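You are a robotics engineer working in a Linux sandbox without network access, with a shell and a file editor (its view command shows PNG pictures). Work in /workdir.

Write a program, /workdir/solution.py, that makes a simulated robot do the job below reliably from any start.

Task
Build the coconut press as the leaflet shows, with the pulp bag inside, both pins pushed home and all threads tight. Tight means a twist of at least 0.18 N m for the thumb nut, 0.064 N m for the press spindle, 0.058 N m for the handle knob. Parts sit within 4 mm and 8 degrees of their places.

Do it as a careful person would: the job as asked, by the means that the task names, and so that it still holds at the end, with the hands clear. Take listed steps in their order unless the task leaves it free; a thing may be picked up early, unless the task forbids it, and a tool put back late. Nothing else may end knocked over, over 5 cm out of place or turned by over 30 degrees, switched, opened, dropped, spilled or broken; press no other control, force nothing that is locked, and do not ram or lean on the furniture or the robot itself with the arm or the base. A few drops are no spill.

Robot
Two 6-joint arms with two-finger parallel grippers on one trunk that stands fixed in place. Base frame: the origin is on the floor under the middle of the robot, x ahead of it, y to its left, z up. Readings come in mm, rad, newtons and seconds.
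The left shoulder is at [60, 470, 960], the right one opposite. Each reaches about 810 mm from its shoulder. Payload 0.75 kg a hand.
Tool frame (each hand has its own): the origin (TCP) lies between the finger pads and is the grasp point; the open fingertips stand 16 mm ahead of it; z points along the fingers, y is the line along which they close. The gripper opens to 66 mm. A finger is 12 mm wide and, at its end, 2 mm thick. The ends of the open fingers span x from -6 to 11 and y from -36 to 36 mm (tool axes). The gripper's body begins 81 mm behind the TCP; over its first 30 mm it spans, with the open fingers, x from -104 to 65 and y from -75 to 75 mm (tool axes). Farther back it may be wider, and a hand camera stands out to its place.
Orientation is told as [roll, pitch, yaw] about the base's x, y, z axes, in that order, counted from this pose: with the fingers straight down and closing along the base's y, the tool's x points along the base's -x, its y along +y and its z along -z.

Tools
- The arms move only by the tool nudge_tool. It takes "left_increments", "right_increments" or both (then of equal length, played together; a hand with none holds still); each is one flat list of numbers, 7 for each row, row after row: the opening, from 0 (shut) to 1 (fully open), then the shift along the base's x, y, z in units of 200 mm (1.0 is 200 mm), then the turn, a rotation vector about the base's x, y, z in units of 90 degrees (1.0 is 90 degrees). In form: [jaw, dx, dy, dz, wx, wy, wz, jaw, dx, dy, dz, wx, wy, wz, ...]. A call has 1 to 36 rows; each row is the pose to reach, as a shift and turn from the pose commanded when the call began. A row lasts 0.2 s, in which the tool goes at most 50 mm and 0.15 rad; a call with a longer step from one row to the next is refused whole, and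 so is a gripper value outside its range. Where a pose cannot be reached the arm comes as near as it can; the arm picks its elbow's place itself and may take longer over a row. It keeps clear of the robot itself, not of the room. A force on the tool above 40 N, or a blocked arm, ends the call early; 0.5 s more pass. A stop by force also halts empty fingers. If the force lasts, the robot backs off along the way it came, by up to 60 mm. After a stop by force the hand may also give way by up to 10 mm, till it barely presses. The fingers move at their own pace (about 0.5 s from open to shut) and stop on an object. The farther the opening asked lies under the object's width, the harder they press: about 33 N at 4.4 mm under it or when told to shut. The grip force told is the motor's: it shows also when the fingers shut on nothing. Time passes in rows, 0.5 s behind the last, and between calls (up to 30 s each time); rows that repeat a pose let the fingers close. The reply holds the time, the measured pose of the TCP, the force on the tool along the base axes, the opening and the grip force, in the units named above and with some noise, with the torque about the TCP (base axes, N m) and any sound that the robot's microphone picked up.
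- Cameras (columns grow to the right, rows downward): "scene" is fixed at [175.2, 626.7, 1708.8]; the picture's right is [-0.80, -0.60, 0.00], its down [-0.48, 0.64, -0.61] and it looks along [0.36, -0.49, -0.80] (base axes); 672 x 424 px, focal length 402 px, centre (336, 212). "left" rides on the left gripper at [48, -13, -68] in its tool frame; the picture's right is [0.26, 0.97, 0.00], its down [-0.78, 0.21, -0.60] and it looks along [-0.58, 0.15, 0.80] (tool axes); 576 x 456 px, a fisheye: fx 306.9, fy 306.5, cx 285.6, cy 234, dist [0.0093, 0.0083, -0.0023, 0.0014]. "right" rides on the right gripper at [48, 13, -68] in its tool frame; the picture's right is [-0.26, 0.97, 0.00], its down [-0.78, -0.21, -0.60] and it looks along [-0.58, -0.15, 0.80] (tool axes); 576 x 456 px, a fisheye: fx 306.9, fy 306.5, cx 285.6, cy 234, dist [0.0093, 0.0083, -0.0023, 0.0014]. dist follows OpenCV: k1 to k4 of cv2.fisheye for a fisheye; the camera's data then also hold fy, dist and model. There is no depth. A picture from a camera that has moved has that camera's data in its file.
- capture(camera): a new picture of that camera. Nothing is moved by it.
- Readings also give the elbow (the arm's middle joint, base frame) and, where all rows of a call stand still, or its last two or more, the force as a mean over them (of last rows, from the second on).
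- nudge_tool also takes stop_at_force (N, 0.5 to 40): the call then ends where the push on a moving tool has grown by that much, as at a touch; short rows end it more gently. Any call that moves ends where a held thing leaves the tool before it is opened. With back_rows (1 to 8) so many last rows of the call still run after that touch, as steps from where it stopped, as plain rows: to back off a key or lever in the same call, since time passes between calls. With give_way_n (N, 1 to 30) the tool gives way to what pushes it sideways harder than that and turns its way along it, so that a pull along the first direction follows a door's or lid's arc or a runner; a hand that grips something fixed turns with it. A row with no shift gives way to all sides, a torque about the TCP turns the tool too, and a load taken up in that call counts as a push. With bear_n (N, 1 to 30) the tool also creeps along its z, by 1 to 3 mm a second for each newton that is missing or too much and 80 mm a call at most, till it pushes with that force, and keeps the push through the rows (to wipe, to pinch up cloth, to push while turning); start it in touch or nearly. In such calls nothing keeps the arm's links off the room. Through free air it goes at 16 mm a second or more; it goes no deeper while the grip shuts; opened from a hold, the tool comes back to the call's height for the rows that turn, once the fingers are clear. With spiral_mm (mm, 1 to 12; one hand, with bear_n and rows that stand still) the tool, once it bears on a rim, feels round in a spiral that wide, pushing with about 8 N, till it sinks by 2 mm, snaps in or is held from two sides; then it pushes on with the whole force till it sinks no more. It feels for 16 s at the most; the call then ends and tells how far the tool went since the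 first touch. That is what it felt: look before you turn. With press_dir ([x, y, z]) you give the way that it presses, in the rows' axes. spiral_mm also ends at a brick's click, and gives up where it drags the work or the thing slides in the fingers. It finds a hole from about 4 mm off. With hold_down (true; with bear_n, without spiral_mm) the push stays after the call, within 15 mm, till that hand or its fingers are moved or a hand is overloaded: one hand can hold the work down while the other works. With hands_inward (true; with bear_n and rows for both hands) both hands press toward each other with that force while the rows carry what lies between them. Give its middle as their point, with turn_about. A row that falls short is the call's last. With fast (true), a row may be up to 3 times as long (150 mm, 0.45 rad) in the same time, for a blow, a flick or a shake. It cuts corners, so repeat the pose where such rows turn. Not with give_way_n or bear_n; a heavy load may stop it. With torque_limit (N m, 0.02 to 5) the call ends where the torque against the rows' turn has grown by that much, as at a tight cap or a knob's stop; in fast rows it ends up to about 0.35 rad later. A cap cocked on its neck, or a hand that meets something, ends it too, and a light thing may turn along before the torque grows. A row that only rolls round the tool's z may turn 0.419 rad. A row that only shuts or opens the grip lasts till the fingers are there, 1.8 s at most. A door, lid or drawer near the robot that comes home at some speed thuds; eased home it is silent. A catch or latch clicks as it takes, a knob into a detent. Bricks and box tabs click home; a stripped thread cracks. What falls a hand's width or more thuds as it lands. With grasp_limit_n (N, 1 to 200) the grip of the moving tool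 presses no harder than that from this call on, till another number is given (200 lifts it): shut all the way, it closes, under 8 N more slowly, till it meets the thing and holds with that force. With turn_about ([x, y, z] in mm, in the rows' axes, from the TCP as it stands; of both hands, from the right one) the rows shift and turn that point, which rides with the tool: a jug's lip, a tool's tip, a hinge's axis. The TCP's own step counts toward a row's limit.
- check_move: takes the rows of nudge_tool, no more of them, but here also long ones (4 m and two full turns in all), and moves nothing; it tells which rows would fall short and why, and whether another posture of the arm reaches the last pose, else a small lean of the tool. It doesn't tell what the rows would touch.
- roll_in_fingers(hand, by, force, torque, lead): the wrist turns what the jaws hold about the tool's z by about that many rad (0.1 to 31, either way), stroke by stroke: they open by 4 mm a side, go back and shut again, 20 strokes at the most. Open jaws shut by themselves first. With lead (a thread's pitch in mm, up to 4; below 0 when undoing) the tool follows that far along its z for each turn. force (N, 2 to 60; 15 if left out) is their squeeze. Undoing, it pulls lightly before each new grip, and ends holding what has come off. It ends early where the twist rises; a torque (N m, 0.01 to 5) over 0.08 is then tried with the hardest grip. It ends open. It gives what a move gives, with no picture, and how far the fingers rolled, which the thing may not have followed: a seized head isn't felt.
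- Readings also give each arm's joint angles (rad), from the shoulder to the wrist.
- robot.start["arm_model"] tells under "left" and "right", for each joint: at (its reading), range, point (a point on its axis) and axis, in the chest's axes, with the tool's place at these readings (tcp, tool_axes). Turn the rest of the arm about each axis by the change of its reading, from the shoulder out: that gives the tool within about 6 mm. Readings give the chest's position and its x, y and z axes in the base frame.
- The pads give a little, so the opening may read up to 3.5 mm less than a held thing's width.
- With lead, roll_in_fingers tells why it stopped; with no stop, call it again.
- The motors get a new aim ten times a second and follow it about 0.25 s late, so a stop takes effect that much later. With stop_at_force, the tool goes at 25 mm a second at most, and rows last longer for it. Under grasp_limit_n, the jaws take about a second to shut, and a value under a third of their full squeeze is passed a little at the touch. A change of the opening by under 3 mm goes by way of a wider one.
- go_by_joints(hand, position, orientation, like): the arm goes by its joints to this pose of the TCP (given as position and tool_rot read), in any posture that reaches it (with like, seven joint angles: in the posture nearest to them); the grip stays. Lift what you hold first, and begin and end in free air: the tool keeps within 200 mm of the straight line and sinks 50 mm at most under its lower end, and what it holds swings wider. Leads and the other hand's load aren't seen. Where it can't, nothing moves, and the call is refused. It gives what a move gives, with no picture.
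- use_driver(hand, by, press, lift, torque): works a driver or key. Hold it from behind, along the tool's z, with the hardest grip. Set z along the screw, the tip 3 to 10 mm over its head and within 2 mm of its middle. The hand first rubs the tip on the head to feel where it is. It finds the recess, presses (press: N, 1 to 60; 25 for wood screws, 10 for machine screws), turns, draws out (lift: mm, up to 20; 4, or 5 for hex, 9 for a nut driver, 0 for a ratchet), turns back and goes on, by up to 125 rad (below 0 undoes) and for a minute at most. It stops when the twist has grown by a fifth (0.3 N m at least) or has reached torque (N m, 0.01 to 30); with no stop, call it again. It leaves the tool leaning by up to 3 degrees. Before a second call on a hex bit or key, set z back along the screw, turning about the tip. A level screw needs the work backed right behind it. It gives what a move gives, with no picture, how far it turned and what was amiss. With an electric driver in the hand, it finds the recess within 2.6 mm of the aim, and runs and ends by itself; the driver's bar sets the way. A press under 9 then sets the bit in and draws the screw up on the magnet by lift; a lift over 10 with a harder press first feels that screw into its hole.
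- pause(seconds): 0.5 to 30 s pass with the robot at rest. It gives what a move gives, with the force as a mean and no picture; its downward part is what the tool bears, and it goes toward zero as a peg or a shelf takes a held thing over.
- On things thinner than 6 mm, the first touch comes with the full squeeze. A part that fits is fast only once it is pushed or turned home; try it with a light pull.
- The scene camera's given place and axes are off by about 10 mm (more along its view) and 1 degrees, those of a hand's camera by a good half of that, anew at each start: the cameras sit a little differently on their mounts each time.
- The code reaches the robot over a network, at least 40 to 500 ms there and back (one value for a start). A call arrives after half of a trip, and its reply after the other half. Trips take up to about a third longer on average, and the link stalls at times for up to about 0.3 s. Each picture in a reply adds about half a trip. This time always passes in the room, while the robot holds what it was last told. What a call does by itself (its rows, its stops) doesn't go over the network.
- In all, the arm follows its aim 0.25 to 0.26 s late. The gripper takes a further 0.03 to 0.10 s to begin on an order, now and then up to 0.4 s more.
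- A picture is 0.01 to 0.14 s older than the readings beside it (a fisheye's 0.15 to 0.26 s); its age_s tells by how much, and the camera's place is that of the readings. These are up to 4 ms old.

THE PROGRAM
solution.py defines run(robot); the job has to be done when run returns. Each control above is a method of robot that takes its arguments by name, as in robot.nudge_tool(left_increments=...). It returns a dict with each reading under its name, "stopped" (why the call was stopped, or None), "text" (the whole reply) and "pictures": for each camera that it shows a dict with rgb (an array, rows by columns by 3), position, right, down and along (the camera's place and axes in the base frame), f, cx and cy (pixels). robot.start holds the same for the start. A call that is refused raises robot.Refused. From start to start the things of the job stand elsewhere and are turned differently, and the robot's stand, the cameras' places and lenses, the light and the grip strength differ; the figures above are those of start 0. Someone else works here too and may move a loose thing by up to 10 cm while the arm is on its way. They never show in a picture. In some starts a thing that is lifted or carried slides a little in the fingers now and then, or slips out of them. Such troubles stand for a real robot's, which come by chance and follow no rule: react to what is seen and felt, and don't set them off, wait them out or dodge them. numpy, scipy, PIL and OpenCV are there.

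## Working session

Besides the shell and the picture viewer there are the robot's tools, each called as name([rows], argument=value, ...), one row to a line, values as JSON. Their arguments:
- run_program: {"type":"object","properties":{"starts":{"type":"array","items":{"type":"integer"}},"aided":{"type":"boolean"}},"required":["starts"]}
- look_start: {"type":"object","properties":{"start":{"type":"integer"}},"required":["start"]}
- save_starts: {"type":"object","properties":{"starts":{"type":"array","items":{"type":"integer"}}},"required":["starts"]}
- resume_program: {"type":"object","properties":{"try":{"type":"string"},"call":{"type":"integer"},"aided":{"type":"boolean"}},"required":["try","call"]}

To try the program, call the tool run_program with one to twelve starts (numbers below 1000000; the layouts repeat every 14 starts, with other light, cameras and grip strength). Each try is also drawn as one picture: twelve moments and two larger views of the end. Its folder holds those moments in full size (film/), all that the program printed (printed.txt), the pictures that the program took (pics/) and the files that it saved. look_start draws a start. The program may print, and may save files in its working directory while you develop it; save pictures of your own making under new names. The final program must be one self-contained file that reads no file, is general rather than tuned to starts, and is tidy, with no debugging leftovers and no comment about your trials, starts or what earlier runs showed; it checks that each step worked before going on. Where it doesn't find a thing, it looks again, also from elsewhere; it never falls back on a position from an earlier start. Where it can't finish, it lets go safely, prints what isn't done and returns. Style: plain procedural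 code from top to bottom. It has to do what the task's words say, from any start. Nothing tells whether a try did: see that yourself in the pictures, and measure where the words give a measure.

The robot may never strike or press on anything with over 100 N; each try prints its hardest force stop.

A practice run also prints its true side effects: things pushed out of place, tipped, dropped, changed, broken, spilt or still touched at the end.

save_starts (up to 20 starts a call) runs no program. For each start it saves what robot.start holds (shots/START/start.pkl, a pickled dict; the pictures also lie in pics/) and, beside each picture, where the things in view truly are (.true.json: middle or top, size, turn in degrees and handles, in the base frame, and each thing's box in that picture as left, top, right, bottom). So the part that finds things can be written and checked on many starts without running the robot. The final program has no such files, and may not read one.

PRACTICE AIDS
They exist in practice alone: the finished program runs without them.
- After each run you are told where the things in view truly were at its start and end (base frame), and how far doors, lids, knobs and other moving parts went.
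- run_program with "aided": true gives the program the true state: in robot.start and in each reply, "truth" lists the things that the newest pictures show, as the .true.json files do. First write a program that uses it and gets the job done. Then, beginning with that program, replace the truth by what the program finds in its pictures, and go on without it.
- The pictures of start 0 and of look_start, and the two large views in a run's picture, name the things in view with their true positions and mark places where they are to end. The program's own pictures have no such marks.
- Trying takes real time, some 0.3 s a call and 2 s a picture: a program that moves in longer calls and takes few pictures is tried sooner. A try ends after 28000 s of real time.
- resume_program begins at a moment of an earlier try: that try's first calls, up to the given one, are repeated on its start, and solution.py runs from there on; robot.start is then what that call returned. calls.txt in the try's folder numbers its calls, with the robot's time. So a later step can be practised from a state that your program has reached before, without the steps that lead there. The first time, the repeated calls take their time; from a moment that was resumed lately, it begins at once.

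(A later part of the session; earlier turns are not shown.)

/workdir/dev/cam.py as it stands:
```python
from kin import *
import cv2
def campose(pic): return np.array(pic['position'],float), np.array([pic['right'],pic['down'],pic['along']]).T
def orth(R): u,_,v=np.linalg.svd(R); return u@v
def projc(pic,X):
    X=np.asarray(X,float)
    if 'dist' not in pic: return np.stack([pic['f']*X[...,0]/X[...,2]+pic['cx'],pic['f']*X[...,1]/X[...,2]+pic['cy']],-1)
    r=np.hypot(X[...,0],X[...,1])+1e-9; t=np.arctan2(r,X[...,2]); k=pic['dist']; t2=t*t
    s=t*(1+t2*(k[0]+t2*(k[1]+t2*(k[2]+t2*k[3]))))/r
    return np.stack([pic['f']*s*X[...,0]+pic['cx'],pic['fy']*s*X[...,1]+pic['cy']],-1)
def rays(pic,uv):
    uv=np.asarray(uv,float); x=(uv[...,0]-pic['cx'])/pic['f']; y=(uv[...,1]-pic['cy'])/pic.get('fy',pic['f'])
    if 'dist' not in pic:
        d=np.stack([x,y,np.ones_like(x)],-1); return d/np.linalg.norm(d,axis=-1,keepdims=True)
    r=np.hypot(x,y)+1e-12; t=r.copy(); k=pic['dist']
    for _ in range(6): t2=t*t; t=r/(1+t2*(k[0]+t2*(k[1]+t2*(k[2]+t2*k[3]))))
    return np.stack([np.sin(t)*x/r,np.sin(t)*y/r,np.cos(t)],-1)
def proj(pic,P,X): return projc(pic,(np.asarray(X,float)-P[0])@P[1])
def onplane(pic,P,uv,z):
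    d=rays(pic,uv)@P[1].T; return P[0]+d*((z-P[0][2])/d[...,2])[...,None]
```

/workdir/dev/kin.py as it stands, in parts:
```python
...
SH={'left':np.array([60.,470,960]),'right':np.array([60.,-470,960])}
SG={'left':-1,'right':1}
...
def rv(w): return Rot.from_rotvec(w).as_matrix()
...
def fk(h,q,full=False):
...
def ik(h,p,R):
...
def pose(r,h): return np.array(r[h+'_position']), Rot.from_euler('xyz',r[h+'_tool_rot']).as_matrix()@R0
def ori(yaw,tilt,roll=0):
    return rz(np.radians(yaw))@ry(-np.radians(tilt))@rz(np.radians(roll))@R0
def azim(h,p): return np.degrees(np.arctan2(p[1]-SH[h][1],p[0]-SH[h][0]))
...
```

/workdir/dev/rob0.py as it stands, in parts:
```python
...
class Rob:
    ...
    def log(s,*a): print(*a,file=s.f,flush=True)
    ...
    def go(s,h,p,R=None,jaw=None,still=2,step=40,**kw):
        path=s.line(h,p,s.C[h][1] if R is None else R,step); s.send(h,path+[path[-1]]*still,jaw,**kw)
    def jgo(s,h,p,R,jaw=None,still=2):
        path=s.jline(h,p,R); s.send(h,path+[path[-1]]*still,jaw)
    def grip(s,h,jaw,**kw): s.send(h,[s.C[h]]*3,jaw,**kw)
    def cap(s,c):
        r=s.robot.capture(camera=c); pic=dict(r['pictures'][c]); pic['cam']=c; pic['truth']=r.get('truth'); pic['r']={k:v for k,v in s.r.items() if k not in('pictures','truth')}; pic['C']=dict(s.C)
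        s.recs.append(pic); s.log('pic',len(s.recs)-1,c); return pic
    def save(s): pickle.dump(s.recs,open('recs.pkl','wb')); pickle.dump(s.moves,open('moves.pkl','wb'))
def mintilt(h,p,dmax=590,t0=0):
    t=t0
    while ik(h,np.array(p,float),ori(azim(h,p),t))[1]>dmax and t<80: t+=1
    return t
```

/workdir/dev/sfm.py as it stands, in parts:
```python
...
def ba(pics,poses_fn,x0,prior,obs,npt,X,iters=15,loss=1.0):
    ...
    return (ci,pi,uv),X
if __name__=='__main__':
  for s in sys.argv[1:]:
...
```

```bash
cd /workdir; cat > dev/sfm2.py <<'E'
from sfm import *
CAM={'left':np.array([47.5,-11.5,-68.2]),'right':np.array([47.5,11.5,-68.2])}
def camR(h):
    s=1 if h=='left' else -1
    a=np.array([-0.576,0.153*s,0.803]);r=np.array([0.256*s,0.9666,0]); return orth(np.array([r,np.cross(a,r),a]).T)
for s in sys.argv[1:]:
    R=pickle.load(open(f'/workdir/runs/005_start{s}/recs.pkl','rb'))
    for h,pics in (('right',R[4:27]),('left',R[31:54])):
        obs,X0=pickle.load(open(f'/workdir/dev/tr_{s}_{h}.pkl','rb'))
        rel=[];Q=[]
        for p in pics:
            tp,tR=pose(p['r'],h);c=campose(p); rel.append(np.r_[tR.T@(c[0]-tp),lg(tR.T@orth(c[1])@camR(h).T)])
        rel=np.array(rel);m=rel.mean(0)
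        print(s,h,'mount',m[:3],np.degrees(m[3:]),rel.std(0)[:3],np.degrees(rel.std(0)[3:]))
        cR=rv(m[3:])@camR(h);cp=m[:3]
        for p in pics:
            c=campose(p);tR=orth(c[1])@cR.T; Q.append(ik(h,c[0]-tR@cp,tR)[0])
        B=[];P0=[campose(p) for p in pics]
        for q,c in zip(Q,P0):
            p,Rt,PP,A=fk(h,q,True)
            tw=lambda a,o:np.r_[np.cross(a,c[0]-o),a]
            J=[tw(a,o) for a,o in zip(A,PP)]
            ms=[(0.8,(PP[1]+PP[2])/2,1),(0.75,(PP[2]+PP[3])/2,2),(0.8,PP[4]+Rt@[-10,0,70],5)]
            tau=np.array([sum(np.cross(x-PP[j],[0,0,-9.81e-3*mm])@A[j] for mm,x,k in ms if k>=j) for j in range(6)])
            b={'cam':([np.r_[Rt[:,k],0,0,0] for k in range(3)]+[np.r_[0,0,0,Rt[:,k]] for k in range(3)],[5]*3+[.012]*3),
               'off':(J,[.03]*6),
               'grav':([J[j]*tau[j] for j in (1,2,3,4)],[.005,.005,.03,.03]),
               'gain':([J[j]*(q[j]-np.mean(Q,0)[j]) for j in range(6)],[.02]*6),
               'sin':([J[j]*f(q[j]) for j in range(6) for f in (np.sin,np.cos)],[.02]*12),
               'geo':([np.r_[v/np.linalg.norm(v),0,0,0] for v in (PP[2]-PP[1],PP[3]-PP[2],A[1],A[4],np.cross(A[1],A[0]),np.cross(A[3],A[4]),np.cross(A[5],A[4]))]+[tw(np.cross(A[j],A[j+1]),PP[j+1]) for j in (0,2,3,4)]+[tw((PP[2]-PP[1])/305,PP[2]),tw(np.cross(A[1],PP[2]-PP[1])/305,PP[2])],[3]*7+[.01]*6)}
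            B.append(b)
        for keys in (['cam','off'],['cam','off','grav'],['cam','off','grav','gain'],['cam','off','grav','sin'],['cam','off','grav','geo']):
            M=[np.array([v for k in keys for v in b[k][0]]).T for b in B]; pr=np.array([v for k in keys for v in B[0][k][1]])
            M=np.array(M);R0s=np.array([orth(P[1]) for P in P0]);c0=np.array([P[0] for P in P0])
            def fn(x):
                d=M@x; return list(zip(c0+d[:,:3],rv(d[:,3:])@R0s))
            x,X,r,C=ba(pics,fn,np.zeros(len(pr)),pr,obs,len(X0),X0,iters=8)
            print('  ',keys[-1],'med %.3f'%np.median(np.linalg.norm(r,axis=1)),x[:3],np.degrees(x[3:6]),np.degrees(x[6:12]),np.where(pr[12:]>1,x[12:],x[12:]*1000).round(0))
E
export OMP_NUM_THREADS=1 OPENBLAS_NUM_THREADS=1; time python3 dev/sfm2.py 3 5 0 1
```

```text
3 right mount [ 46.8   12.58 -67.67] [ 0.04 -0.08  0.  ] [1.01 0.88 0.34] [0.08 0.07 0.04]
   off med 0.510 [-1.12  0.57  0.22] [-0.14 -0.17  0.2 ] [-2.55  0.16  0.03  2.62 -2.32  1.34] []
   grav med 0.508 [-0.75  0.54 -0.08] [-0.15 -0.22  0.2 ] [-2.17  0.54 -0.17  2.62 -2.35  1.34] [-0.  0. -1. -3.]
   gain med 0.500 [-0.65  0.64 -0.07] [-0.16 -0.22  0.2 ] [-2.07  0.92 -0.37  2.62 -2.36  1.34] [ -1.   1. -16.  -3.  -0.   6.   1. -70.   0.   0.]
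   sin med 0.502 [-0.53  0.69 -0.49] [-0.16 -0.22  0.2 ] [-1.95  0.77 -0.1   1.81 -2.36  1.34] [ -0.  -1. -17.  -6.   3.   5.  -2.  -7.   2.  -1. -67.  14.   2.   1.   1.  -0.]
   geo med 0.499 [-1.03  0.66 -1.56] [-0.11 -0.24  0.2 ] [-1.2   0.51 -1.36  2.6  -1.18  1.33] [-0.  0.  3. -4. -3. -3.  0. -2. -1. -6.  0.  2. -3. -5. -2.  0.  1.]
3 left mount [ 47.8  -13.03 -68.37] [-0.02 -0.09  0.05] [0.73 0.71 0.18] [0.07 0.07 0.05]
   off med 0.429 [-0.47  1.09  0.34] [0.29 0.12 0.08] [-0.39 -0.02 -0.81 -1.85  1.2  -0.62] []
   grav med 0.429 [-0.38  1.06 -0.18] [0.29 0.11 0.08] [-0.05 -0.09 -0.8  -1.85  1.22 -0.61] [ 0.  0.  2. -3.]
   gain med 0.387 [-0.38  0.97 -0.42] [0.29 0.16 0.08] [ 1.56  0.45 -1.39 -1.86  1.45 -0.61] [ -1.   2. -10. -16.  -1.   6.  -2. -15.  -7.   0.]
   sin med 0.385 [-0.36  1.   -0.18] [0.29 0.13 0.08] [ 1.04  0.7  -1.4  -1.28  1.29 -0.62] [ -3.   2.  -5. -10.   1.   3.  13.  -2.   2.   2. -14. -10.   2.   5.  -0.   0.]
   geo med 0.399 [-0.24  1.08  0.39] [0.3  0.11 0.09] [ 0.6  -0.1  -0.73 -1.89  1.01 -0.63] [ 0.  1.  1. -2.  1.  1.  2. -2.  1. -1. -0. -1.  5.  5. -0. -1.  0.]
5 right mount [ 47.89  12.8  -67.92] [ 0.01 -0.08 -0.05] [0.59 0.53 0.25] [0.04 0.06 0.03]
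   off med 0.483 [-2.89  1.99  4.69] [ 0.08 -0.39 -0.18] [-0.83 -0.31  0.08  0.76  2.72 -0.84] []
   grav med 0.479 [-3.37  1.92  7.83] [ 0.08 -0.4  -0.18] [-1.3   0.48 -0.15  0.77  2.53 -0.85] [-0.  1. 17. 13.]
   gain med 0.468 [-3.21  1.86  8.68] [ 0.08 -0.45 -0.18] [-1.84  0.53 -0.08  0.78  2.43 -0.86] [-2.  0. 35. 29.  3. 13.  7. 44.  8. -0.]
   sin med 0.451 [-3.34  1.61  7.07] [ 0.06 -0.34 -0.19] [-1.24 -0.14  0.48  0.57  2.41 -0.92] [  2.  -2.   9.   8.  -0.  -1. -13.  -5.  -3.   1.  20.   3.   3.   3.  -2.   2.]
   geo med 0.451 [-3.19  2.4   7.53] [ 0.11 -0.31 -0.18] [ 0.88  0.54 -0.22  0.77  2.87 -0.8 ] [-1. -2.  5. 10.  2.  0. -2. -0.  2. -2. -2. -2. 31. 31. -1. -1. -0.]
5 left mount [ 47.26 -12.42 -68.11] [-0.03 -0.07 -0.01] [0.48 0.46 0.19] [0.06 0.06 0.04]
   off med 0.456 [ 5.    3.92 -2.1 ] [-0.39 -0.26  0.45] [-1.92  0.12 -0.46  2.27  1.47 -3.28] []
   grav med 0.481 [ 5.2   3.91 -2.03] [-0.39 -0.26  0.45] [-2.94  0.18 -0.43  2.27  1.47 -3.28] [-0. -1. -4.  2.]
   gain med 0.449 [ 5.23  3.93 -2.17] [-0.38 -0.24  0.45] [-2.21 -0.32 -0.82  2.27  1.74 -3.29] [ 1. -0. -9. -6. -0. -7.  1. -7. -3. -0.]
   sin med 0.452 [ 5.15  3.87 -1.75] [-0.38 -0.25  0.45] [-2.86  0.4  -0.8   1.86  1.9  -3.28] [ 0. -1. -4. -2.  1.  3. -5. -4.  4.  1. -7.  7. -4.  2. -0. -0.]
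   geo med 0.448 [ 4.56  3.92 -3.74] [-0.38 -0.21  0.44] [-4.12  0.05 -0.89  2.24  1.7  -3.26] [ 0.  1. -3.  0. -4. -2. -4.  5.  1.  2.  0. -3. -2. -2.  0.  0. -0.]
0 right mount [ 47.94  12.22 -67.85] [ 0.   -0.04 -0.04] [0.8  0.81 0.24] [0.05 0.04 0.04]
   off med 0.429 [-2.   -0.26 -3.5 ] [ 0.53  0.56 -0.05] [-0.41  0.04  0.07 -0.86 -1.3  -0.31] []
   grav med 0.420 [-1.67 -0.2  -3.94] [ 0.54  0.53 -0.05] [-0.91  0.19  0.22 -0.87 -1.25 -0.3 ] [-0. -1.  2. -2.]
   gain med 0.415 [-1.71 -0.25 -4.25] [ 0.54  0.54 -0.05] [-1.14  0.4   0.05 -0.87 -1.22 -0.3 ] [-1. -1.  1. -6. -2. -0. -2. 11. -2.  0.]
   sin med 0.420 [-1.82 -0.35 -6.21] [ 0.53  0.6  -0.05] [-1.05 -0.36  0.49 -0.65 -1.06 -0.29] [  3.  -3. -15. -24.  -4.   3. -28.  -1.  -3.   8.   1.  -4.  -2.   9.  -0.   0.]
   geo med 0.414 [-2.08 -0.25 -4.95] [ 0.55  0.53 -0.05] [-2.05  0.26  0.24 -0.88 -1.44 -0.29] [-0. -1.  2. -3. -2. -2. -0.  0. -1.  1. -0.  2. -2. -1. -2.  1. -0.]
0 left mount [ 47.66 -12.17 -68.3 ] [ 0.02 -0.04 -0.04] [0.55 0.73 0.2 ] [0.06 0.04 0.03]
   off med 0.507 [ 3.76 -0.47 -1.84] [ 0.49 -0.43 -0.34] [-1.23  0.19 -0.59  0.36  0.13  2.07] []
   grav med 0.503 [ 3.75 -0.43 -1.75] [ 0.49 -0.39 -0.34] [-2.47 -0.24 -0.43  0.35  0.27  2.06] [  0.  -1. -13.   1.]
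   gain med 0.486 [ 3.72 -0.12 -2.1 ] [ 0.48 -0.41 -0.34] [ 0.04 -1.01  0.85  0.35 -0.04  2.06] [  2.  -5.  -4.  14.   1. -12.  -3.  28.   4.   0.]
   sin med 0.488 [ 3.39 -0.08 -3.33] [ 0.49 -0.34 -0.34] [ 0.64 -0.94  1.08  0.14 -0.2   2.04] [  2.  -4. -16.   4.  -2.  -2. -15.   7.  -4.  10.  12.   4.   1.   2.   0.   1.]
   geo med 0.496 [ 3.05  0.04 -3.54] [ 0.51 -0.38 -0.33] [ 0.04 -0.47  0.3   0.34 -0.08  2.  ] [  1.  -2. -14.   4.  -6.  -6.  -2.   2.  -3.  -2.   0.  -1.   7.   6.  -0.  -1.   1.]
1 right mount [ 47.92  12.15 -67.88] [ 0.02 -0.05 -0.04] [0.81 0.81 0.23] [0.04 0.04 0.03]
   off med 0.417 [-3.29 -1.38 10.36] [ 0.47 -0.5   0.1 ] [ 0.12 -0.38  0.42  1.57 -1.21  0.59] []
   grav med 0.422 [-3.09 -1.4   9.82] [ 0.49 -0.52  0.1 ] [-1.72 -0.33  0.44  1.57 -1.19  0.57] [-0. -0.  3. -3.]
   gain med 0.415 [-3.22 -1.37 10.19] [ 0.49 -0.54  0.1 ] [-2.25 -0.18  0.55  1.56 -1.33  0.56] [ -0.  -1.   5.   7.  -1.   1.   2. -16.   4.  -0.]
   sin med 0.410 [-3.23 -1.37 10.27] [ 0.49 -0.53  0.1 ] [-1.4  -0.02  0.45  1.03 -1.65  0.57] [ -2.   1.   0.   4.  -1.   1.  10.   6.  -2.   1. -17.   9.   4.  -1.   0.   0.]
   geo med 0.405 [-3.5  -1.56  8.47] [ 0.49 -0.51  0.1 ] [-3.07 -0.21  0.93  1.52 -1.66  0.56] [-0. -1. -1. -1. -3. -3. -3.  2. -1.  3.  0. -1.  8.  6.  1. -1.  1.]
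1 left mount [ 47.62 -12.15 -68.35] [ 0.02 -0.06  0.  ] [0.62 0.72 0.24] [0.04 0.04 0.04]
   off med 0.454 [ 2.16  1.3  -3.33] [-0.03 -0.08 -0.57] [-0.84  0.04 -0.5   1.89 -1.06  3.36] []
   grav med 0.454 [ 2.59  1.37 -5.25] [-0.02 -0.08 -0.57] [-2.94 -0.21 -0.45  1.85 -0.98  3.36] [  0.  -0. -17.  -8.]
   gain med 0.454 [ 2.63  1.25 -4.89] [-0.01 -0.08 -0.56] [-3.08 -0.57 -0.6   1.86 -0.88  3.34] [  1.   0. -21. -10.   1.  -1.   1. -32.  -1.  -0.]
   sin med 0.451 [ 2.52  1.29 -5.07] [-0.01 -0.07 -0.56] [-2.92 -0.38 -0.46  1.27 -0.93  3.34] [  1.  -0. -22. -11.   2.   3.  -3.  -1.   0.   1. -32.  11.  -0.   2.  -1.  -0.]
   geo med 0.457 [ 1.86  1.52 -6.43] [-0.03 -0.08 -0.56] [-2.12 -0.35  0.06  1.72 -1.64  3.32] [  0.   1. -13.  -7.  -4.  -3.  -2.   3.   0.  -3.   0.  -3.   2.  -0.  -1.   0.  -1.]
real	0m2.642s
user	0m2.501s
sys	0m0.104s
```

```bash
cd /workdir
python3 -c "
import sys; sys.path.insert(0,'dev')
from cam import *
import pickle
R=pickle.load(open('runs/005_start5/recs.pkl','rb'))
p=R[3]
for uv,z in [((124,116),750),((128,152),740),((164,173),755),((433,15),750),((440,181),792),((490,86),750),((508,170),810),((238,67),766),((851,190),756)]: print(onplane(p,campose(p),uv,z).round())
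"
cat > solution.py <<'E'
import sys; sys.path.insert(0,'/workdir/dev')
from rob0 import *
def run(robot):
    b=Rob(robot)
    def look(h,X,zt,roll,t0=0,back=18):
        X=np.array(X,float); p=np.r_[X,zt]
        for _ in range(3):
            R=ori(azim(h,p),mintilt(h,p,t0=t0),roll)
            c=p+R@[48,12*SG[h],-68]; d=R@[-np.tan(np.radians(back)),-0.1*SG[h],1]
            p[:2]+=X-(c+d*(760-c[2])/d[2])[:2]
        b.jgo(h,p,R,still=3); b.cap(h)
    h='left'
    for X,z in [((288,76),830),((349,347),850),((395,482),810),((526,415),810),((554,244),850),((428,238),850)]:
        for roll in (0,70,-70): look(h,X,z,roll)
        b.go(h,b.C[h][0]*[1,1,0]+[0,0,870],still=0)
    b.jgo(h,[400,400,1000],ori(0,0))
    h='right'
    look(h,(351,-290),900,0)
    for X,z in [((351,-290),810),((375,-415),870),((410,-440),870),((430,-385),870),((372,-162),850)]:
        for roll in (0,70,-70): look(h,X,z,roll)
    for X,z,roll in [((480,-60),850,0),((440,0),850,-50),((440,30),850,0),((480,-60),850,-70),((470,0),900,0),((470,0),900,-60),((470,0),900,100)]:
        look(h,X,z,roll)
    P=np.array([503,-66,850.]);R=ori(azim(h,P),15,-azim(h,P))
    b.jgo(h,P,R);b.cap(h)
    b.go(h,P-[0,0,65],step=15);b.cap(h)
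    b.grip(h,0);b.cap(h)
    for d in [(-8,0,0),(-8,0,0),(-10,0,0),(0,0,8),(0,0,8),(0,0,8),(0,0,-24),(-40,0,0)]:
        b.go(h,b.C[h][0]+d,step=5)
        b.log(b.cap('scene')['truth'][0])
        if b.r['stopped']: b.C[h]=pose(b.r,h); break
    b.grip(h,1); b.go(h,b.C[h][0]+[0,0,100])
    b.save()
E
```

```text
[ 340. -412.  750.]
[ 389. -436.  740.]
[ 431. -390.  755.]
[316. -22. 750.]
[510. -48. 792.]
[409.  50. 750.]
[501.  42. 810.]
[ 333. -250.  766.]
[ -2596. -20712.    756.]
```

```bash
cd /workdir; sed -i 's/((375,-415),870),((410,-440),870),((430,-385),870)/((340,-420),870),((392,-447),870),((430,-400),870)/; s/503,-66,850/500,-58,850/' solution.py
```

```text
(no output)
```

run_program(starts=[5], aided=true)

```text
start 5: the program ran to its end; ended at 175 s after 113 calls; force stops 1, the hardest at 40 N; side effects: none; picture: runs/006_start5/film.png
truly, at the start (base frame, mm): press base middle [461.0, 28.0, 775.0], turned -91.0 degrees; square column middle [526.0, -292.0, 839.0], turned -90.0 degrees; locking pin middle [351.0, -262.0, 766.0], turned -90.0 degrees; thick washer middle [488.0, -262.0, 753.0], turned -33.0 degrees; square column middle [526.0, -362.0, 839.0], turned -90.0 degrees; locking pin middle [351.0, -318.0, 766.0], turned -90.0 degrees; thick washer middle [490.0, -317.0, 753.0], turned 41.0 degrees; milk cup middle [288.0, 76.0, 756.0], turned -21.0 degrees; little sieve middle [395.0, 482.0, 752.0], turned 21.0 degrees; spouted pan middle [526.0, 415.0, 759.0], turned -170.0 degrees; drain dish middle [554.0, 244.0, 763.0], turned -90.0 degrees; perforated barrel middle [428.0, 238.0, 785.0], turned -90.0 degrees; pulp bag middle [372.0, -162.0, 777.0], turned -35.0 degrees; pressure disc middle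 [349.0, 347.0, 770.0], turned -81.0 degrees; cross bar middle [570.0, -315.0, 766.0], turned 90.0 degrees; turning handle middle [682.0, -279.0, 746.0], turned -51.0 degrees
truly, at the end (base frame, mm): press base middle [457.0, 24.0, 775.0], turned -93.0 degrees; square column middle [526.0, -292.0, 839.0], turned -90.0 degrees; locking pin middle [351.0, -262.0, 766.0], turned -90.0 degrees; thick washer middle [488.0, -262.0, 753.0], turned -33.0 degrees; square column middle [526.0, -362.0, 839.0], turned -90.0 degrees; locking pin middle [351.0, -318.0, 766.0], turned -90.0 degrees; thick washer middle [490.0, -317.0, 753.0], turned 41.0 degrees; milk cup middle [288.0, 76.0, 756.0], turned -21.0 degrees; little sieve middle [395.0, 482.0, 752.0], turned 21.0 degrees; spouted pan middle [526.0, 415.0, 759.0], turned -170.0 degrees; drain dish middle [554.0, 244.0, 763.0], turned -90.0 degrees; perforated barrel middle [428.0, 238.0, 785.0], turned -90.0 degrees; pulp bag middle [372.0, -162.0, 777.0], turned -35.0 degrees; pressure disc middle [349.0, 347.0, 770.0], turned -81.0 degrees; cross bar middle [570.0, -315.0, 766.0], turned 90.0 degrees; turning handle middle [682.0, -279.0, 746.0], turned -51.0 degrees
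```

```bash
cd /workdir; cat > dev/sheet.py <<'E'
import pickle,sys,numpy as np,cv2,glob
def sheet(ims,out='/workdir/pics/a.png',cols=3,scale=1):
    ims=[np.ascontiguousarray(i) for i in ims]; H=max(i.shape[0] for i in ims);W=max(i.shape[1] for i in ims)
    cols=min(cols,len(ims));rows=(len(ims)+cols-1)//cols; m=np.zeros((rows*H,cols*W,3),np.uint8)
    for k,i in enumerate(ims): m[k//cols*H:k//cols*H+i.shape[0],k%cols*W:k%cols*W+i.shape[1]]=i
    if scale!=1: m=cv2.resize(m,None,fx=scale,fy=scale,interpolation=cv2.INTER_AREA if scale<1 else cv2.INTER_CUBIC)
    cv2.imwrite(out,m[...,::-1])
def label(im,s):
    im=im.copy(); cv2.putText(im,str(s),(3,16),0,0.55,(255,0,255),2); return im
if __name__=='__main__':
    R=pickle.load(open(glob.glob(f'/workdir/runs/{sys.argv[1]}*/recs.pkl')[0],'rb'))
    idx=eval(sys.argv[2]); crop=eval(sys.argv[3]) if len(sys.argv)>3 else (0,0,700,500)
    sheet([label(R[i]['rgb'][crop[1]:crop[3],crop[0]:crop[2]],i) for i in idx],cols=int(sys.argv[4]) if len(sys.argv)>4 else 3,scale=float(sys.argv[5]) if len(sys.argv)>5 else 1)
E
grep -v "^pic" runs/006*/log.txt | tail -22 | cut -c1-330;  grep -c "stopped in\|UNRE" runs/006*/log.txt; python3 dev/sheet.py 006 "[0,1,3,4,6,7,9,10,12,13,15,16]" "(60,0,490,330)" 4
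```

```text
151.2 right cmd [463.79 -38.98 900.  ] e [-2.49 -0.92 -0.3 ] [-0.69  1.9   0.07] F [-1.8, 0.0, 2.6] M [-0.05, 0.13, -0.04] w 66.0 0.0 None {}
155.8 right cmd [500. -58. 850.] e [-3.3 -0.8 -1.1] [ 0.16 -0.11  0.39] F [4.1, 4.0, 4.0] M [-0.17, 0.27, 0.03] w 66.0 0.1 None {}
157.9 right cmd [500. -58. 785.] e [ 3.8  6.6 32.6] [ 2.36 -2.44  0.65] F [-1.6, -1.2, 24.7] M [0.29, 0.55, 0.39] w 65.5 0.1 None {}
159.3 right cmd [500. -58. 785.] e [ 4.2  7.4 33.5] [ 2.69 -2.46  0.09] F [-9.5, -7.7, 24.4] M [-0.32, 0.16, -0.02] w 54.9 33.0 None {}
160.7 right cmd [492. -58. 785.] e [11.7  7.3 33.6] [ 3.28 -3.39  0.31] F [17.2, 13.9, 19.7] M [-0.5, 0.45, -0.02] w 54.9 32.8 None {}
{'name': 'press base', 'centre': [462.0, 28.0, 775.0], 'size': [224.0, 198.0, 71.0], 'yaw': -91.0, 'tilt': 0, 'foot_top_z': [740.0, 811.0]}
162.2 right cmd [484. -58. 785.] e [16.9  7.3 33.9] [ 3.52 -4.49  0.29] F [23.7, 19.5, 15.0] M [0.04, 0.18, 0.16] w 54.5 32.4 None {}
{'name': 'press base', 'centre': [461.0, 28.0, 775.0], 'size': [224.0, 198.0, 71.0], 'yaw': -91.0, 'tilt': 0, 'foot_top_z': [740.0, 811.0]}
164.3 right cmd [474. -58. 785.] e [18.1  6.5 34.1] [ 3.62 -4.45 -0.15] F [19.5, 14.4, 14.4] M [0.12, -0.05, 0.0] w 52.6 32.7 None {}
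{'name': 'press base', 'centre': [461.0, 28.0, 775.0], 'size': [224.0, 198.0, 71.0], 'yaw': -91.0, 'tilt': 0, 'foot_top_z': [740.0, 811.0]}
165.8 right cmd [474. -58. 793.] e [16.8  5.9 26.5] [ 3.51 -4.11 -0.47] F [17.0, 11.5, 10.2] M [0.58, -0.58, -0.05] w 52.6 32.1 None {}
{'name': 'press base', 'centre': [461.0, 28.0, 775.0], 'size': [224.0, 198.0, 71.0], 'yaw': -92.0, 'tilt': 0, 'foot_top_z': [740.0, 811.0]}
167.2 right cmd [474. -58. 801.] e [13.8  3.8 18.5] [ 2.97 -3.13 -1.02] F [19.7, 15.9, 6.7] M [0.31, -0.17, -0.24] w 52.5 31.6 None {}
{'name': 'press base', 'centre': [459.0, 26.0, 775.0], 'size': [224.0, 198.0, 71.0], 'yaw': -92.0, 'tilt': 0, 'foot_top_z': [740.0, 811.0]}
168.6 right cmd [474. -58. 809.] e [10.9  1.7 10.7] [ 2.38 -2.32 -1.69] F [18.0, 13.7, 2.4] M [0.47, -0.27, -0.38] w 52.4 31.9 None {}
{'name': 'press base', 'centre': [457.0, 25.0, 775.0], 'size': [224.0, 198.0, 71.0], 'yaw': -93.0, 'tilt': 0, 'foot_top_z': [740.0, 811.0]}
170.7 right cmd [474. -58. 785.] e [11.3  2.  34. ] [ 2.58 -2.62 -1.75] F [4.2, 2.7, 27.9] M [-0.62, 0.68, -0.39] w 52.4 31.8 None {}
{'name': 'press base', 'centre': [457.0, 24.0, 775.0], 'size': [224.0, 198.0, 71.0], 'yaw': -93.0, 'tilt': 0, 'foot_top_z': [740.0, 811.0]}
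172.4 right cmd [434. -58. 785.] e [48.7  0.6 34.6] [ 4.07 -4.72 -2.53] F [-11.6, -10.3, -3.5] M [0.06, -0.31, -0.16] w 52.8 32.5 stopped in row 6 (right hand): the force on the tool passed its limit at 40 N (the readings are from after the stop); the commanded pose is now the measured one {'stops so far': '1, the hardest at 40 
{'name': 'press base', 'centre': [457.0, 24.0, 775.0], 'size': [224.0, 198.0, 71.0], 'yaw': -93.0, 'tilt': 0, 'foot_top_z': [740.0, 811.0]}
173.8 right cmd [482.7 -57.4 819.6] e [-0.4  1.1  1.3] [0.13 0.22 0.49] F [-9.0, -8.7, -0.5] M [0.19, -0.25, 0.01] w 66.0 0.1 None {'stops so far': '1, the hardest at 40 N'}
175.4 right cmd [482.7 -57.4 919.6] e [  0.4   1.2 -19.1] [-1.44  1.49  0.11] F [0.8, 0.9, -7.2] M [0.17, -0.25, -0.03] w 66.0 0.1 None {'stops so far': '1, the hardest at 40 N'}
1
```

View /workdir/pics/a.png

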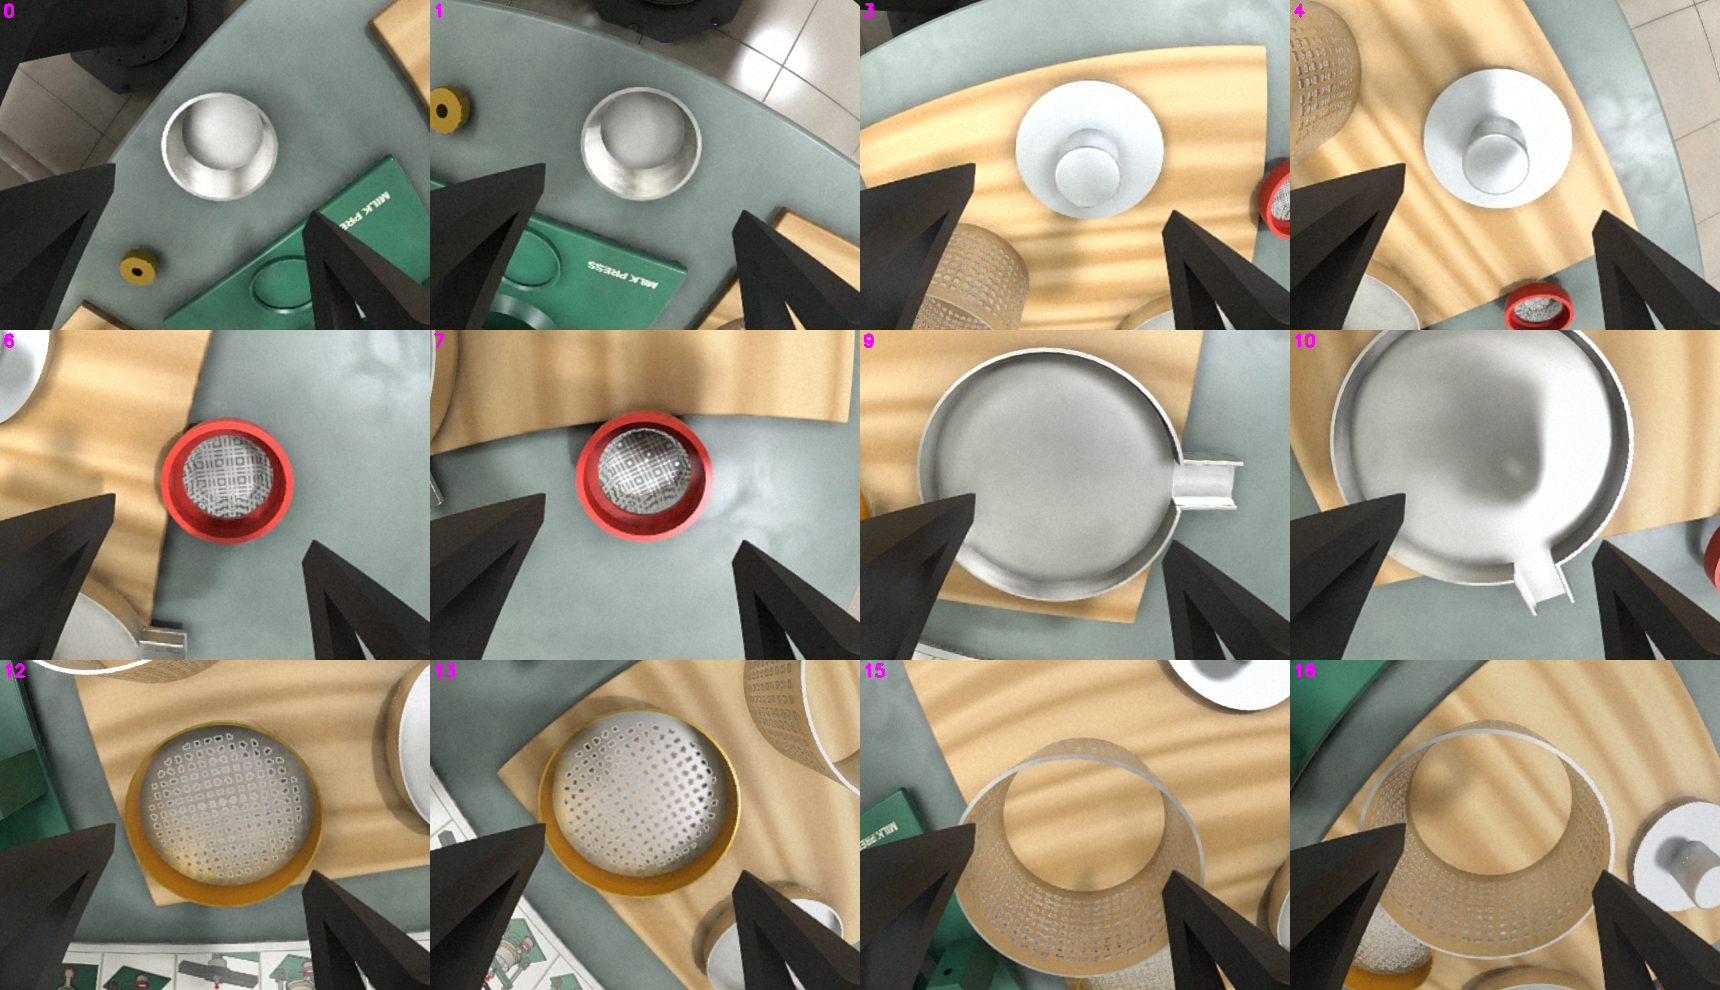

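```bash
cd /workdir; python3 dev/sheet.py 006 "[19,20,21,23,26,30,32,34,35,36,37,42]" "(60,0,490,330)" 4
```

```text
(no output)
```

View /workdir/pics/a.png

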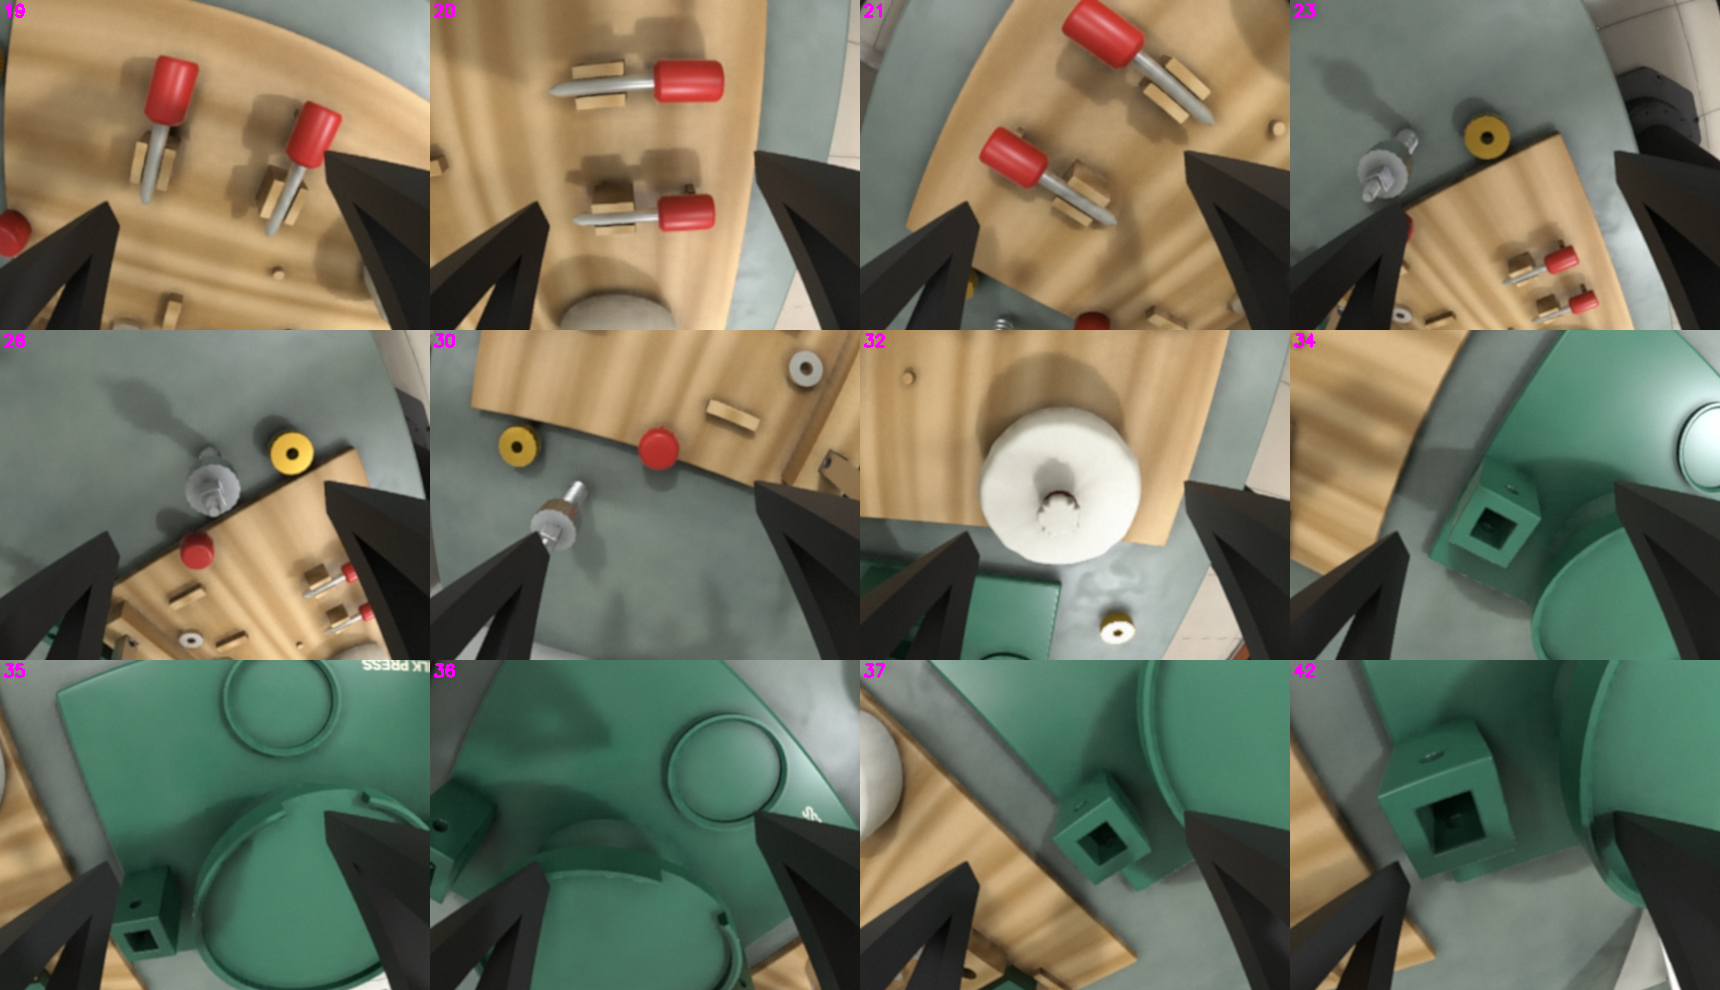

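```bash
cd /workdir
cat > dev/edge.py <<'E'
from cam import *
I3=np.eye(3)
def ring(r,z,c=(0,0),n=None,a0=0,a1=360,axis=2):
    n=n or 48; a=np.radians(a0+(a1-a0)*(np.arange(n)+.5)/n); o=np.zeros(n)
    E=np.c_[c[0]+r*np.cos(a),c[1]+r*np.sin(a),o+z,-np.sin(a),np.cos(a),o,o]
    return E if axis==2 else E[:,[0,2,1,3,5,4,6]]
def seg(a,b,n=8,r=0):
    a=np.array(a,float);b=np.array(b,float); t=(np.arange(n)[:,None]+1)/(n+1)
    return np.c_[a+t*(b-a),np.tile((b-a)/np.linalg.norm(b-a),(n,1)),np.full(n,r)]
def sides(r,z0,z1,c=(0,0),n=6): return np.r_[seg((*c,z0),(*c,z1),n,r),seg((*c,z0),(*c,z1),n,-r)]
def rect(hx,hy,z,c=(0,0),n=8,m=None):
    p=[(c[0]+a*hx,c[1]+b*hy,z) for a,b in((-1,-1),(1,-1),(1,1),(-1,1))]
    return np.vstack([seg(p[i],p[(i+1)%4],(m or n) if i%2 else n) for i in range(4)])
def posts(hx,hy,z0,z1,c=(0,0),n=6): return np.vstack([seg((c[0]+a*hx,c[1]+b*hy,z0),(c[0]+a*hx,c[1]+b*hy,z1),n) for a in(-1,1) for b in(-1,1)])
def tube(ri,ro,z0,z1,c=(0,0)): return (1,*c,ri,ro,z0,z1)
def box(hx,hy,z0,z1,c=(0,0)): return (0,*c,hx,hy,z0,z1)
def outline(E,eye):
    v=eye-E[:,:3]; T=E[:,3:6]; v=v-T*(v*T).sum(1)[:,None]; d=np.linalg.norm(v,axis=1)[:,None]+1e-9; v=v/d
    r=E[:,6:7]; s=np.minimum(np.abs(r)/d,1)
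    return E[:,:3]+np.abs(r)*s*v+r*np.sqrt(1-s*s)*np.cross(T,v)
def hidden(X,eye,solids,m=0.25):
    D=eye-X; D=np.where(np.abs(D)<1e-9,1e-9,D); out=np.zeros(len(X),bool)
    def slab(k,lo,hi):
        a=(lo-X[:,k])/D[:,k];b=(hi-X[:,k])/D[:,k]; return np.minimum(a,b),np.maximum(a,b)
    def disc(cx,cy,r):
        P=X[:,:2]-(cx,cy);a=(D[:,:2]**2).sum(1);b=(P*D[:,:2]).sum(1);q=b*b-a*((P*P).sum(1)-r*r);s=np.sqrt(np.maximum(q,0)); return (-b-s)/a,(-b+s)/a
    for kind,cx,cy,a,b,z0,z1 in solids:
        iv=[slab(2,z0+m,z1-m)]+([disc(cx,cy,b-m)] if kind else [slab(0,cx-a+m,cx+a-m),slab(1,cy-b+m,cy+b-m)])
        lo=np.maximum(np.max([i[0] for i in iv],0),0);hi=np.minimum(np.min([i[1] for i in iv],0),1); hit=hi>lo
        if kind and a>0:
            l,h=disc(cx,cy,a+m); hit&=(lo<l)|(hi>h)
        out|=hit
    return out
def prep(pic):
    if 'img' not in pic: pic['img']=cv2.GaussianBlur(np.log(pic['rgb'].astype(np.float32)+25),(0,0),0.6)
    return pic['img']
def profile(pic,uv,nrm,K):
    s=np.arange(-K-1,K+1.01,0.5); tg=np.c_[-nrm[:,1],nrm[:,0]]; P=0
    for o in(-1.5,0,1.5):
        g=(uv+o*tg)[:,None]+s[None,:,None]*nrm[:,None]; g=g.astype(np.float32)
        P=P+cv2.remap(prep(pic),g[...,0],g[...,1],cv2.INTER_CUBIC,borderMode=cv2.BORDER_REPLICATE)/3
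    return s[1:-1],np.linalg.norm(P[:,2:]-P[:,:-2],axis=2)
def nearest(s,G,sig,thr=0.02):
    a,b,c=G[:,:-2],G[:,1:-1],G[:,2:]; pk=(b>=a)&(b>c)
    pos=s[1:-1]+0.25*(a-c)/np.minimum(a-2*b+c,-1e-9)*pk
    sc=pk*b/(b+0.06)*np.exp(-0.5*(pos/sig)**2)*(b>thr); k=sc.argmax(1);i=np.arange(len(G))
    return pos[i,k],(sc[i,k]>0)*b[i,k]/(b[i,k]+0.06)
def view(pic,P,T,E,solids,mask=None):
    eye=T[1].T@(P[0]-T[0]); X=outline(E,eye); W=X@T[1].T+T[0]; uv=proj(pic,P,W)
    t=proj(pic,P,W+0.1*E[:,3:6]@T[1].T)-uv; t/=np.linalg.norm(t,axis=1)[:,None]+1e-12
    H,Wd=pic['rgb'].shape[:2]
    ok=~hidden(X,eye,solids)&(uv[:,0]>4)&(uv[:,0]<Wd-5)&(uv[:,1]>4)&(uv[:,1]<H-5)
    if mask is not None: ok[ok]=mask[uv[ok,1].round().astype(int),uv[ok,0].round().astype(int)]
    return W,uv,np.c_[-t[:,1],t[:,0]],ok
def draw(pic,pts,scale=2,crop=None):
    im=cv2.resize(pic['rgb'],None,fx=scale,fy=scale,interpolation=cv2.INTER_CUBIC)
    for u in pts: cv2.circle(im,(int(((u[0]+.5)*scale-.5)*8),int(((u[1]+.5)*scale-.5)*8)),7,(255,0,255),-1,cv2.LINE_AA,3)
    if crop is not None: im=im[max(0,int(crop[1]*scale)):int(crop[3]*scale),max(0,int(crop[0]*scale)):int(crop[2]*scale)]
    return im
CAMP={'left':np.array([47.7,-12.6,-68.1]),'right':np.array([47.7,12.6,-68.1])}
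def camR(h):
    s=1 if h=='left' else -1
    a=np.array([-0.5765,0.153*s,0.8027]);r=np.array([0.256*s,0.9666,0]); return orth(np.array([r,np.cross(a,r),a]).T)
CAMR={h:camR(h) for h in SH}
def picq(pic):
    if 'q' not in pic:
        h=pic['cam'];c=campose(pic);tR=orth(c[1])@CAMR[h].T; pic['q']=ik(h,c[0]-tR@CAMP[h],tR)[0]
    return pic['q']
def truecam(pic,x):
    h=pic['cam'];p,R=fk(h,picq(pic)+x[6:12]); return p+R@(CAMP[h]+x[:3]),R@rv(x[3:6])@CAMR[h]
E
cat > dev/ortho.py <<'E'
from edge import *
from sheet import *
def ortho(pic,P,z,x0,x1,y0,y1,res,grid=20):
    xs=np.arange(x1,x0,-res);ys=np.arange(y1,y0,-res);Y,X=np.meshgrid(ys,xs)
    uv=proj(pic,P,np.stack([X,Y,X*0+z],-1)).astype(np.float32);im=cv2.remap(pic['rgb'],uv[...,0],uv[...,1],cv2.INTER_CUBIC)
    for x in range(int(np.ceil(x0/grid))*grid,x1,grid):
        cv2.putText(im,str(x),(0,int((x1-x)/res)+4),0,0.35,(255,255,0))
        for y in range(int(np.ceil(y0/grid))*grid,y1,grid):
            cv2.circle(im,(int((y1-y)/res),int((x1-x)/res)),1,(255,0,255),-1); cv2.putText(im,str(y),(int((y1-y)/res)-10,10),0,0.35,(255,255,0))
    return im
if __name__=='__main__':
    R=pickle.load(open('/workdir/runs/005_start5/recs.pkl','rb'))
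    xr=np.r_[-2.9,2,5,np.radians([.08,-.39,-.18,-.3,-.31,.08,.76,2.72,-.84])]
    xl=np.r_[5,3.9,-2.1,np.radians([-.39,-.26,.45,0,.12,-.46,2.27,1.47,-3.28])]
    sheet([ortho(R[i],truecam(R[i],x),z,230,730,y0,y0+560,0.7,50) for i,x,z,y0 in[(7,xr,750,-520),(34,xl,750,0)]],cols=2)
E
cd dev; python3 ortho.py
```

```text
(no output)
```

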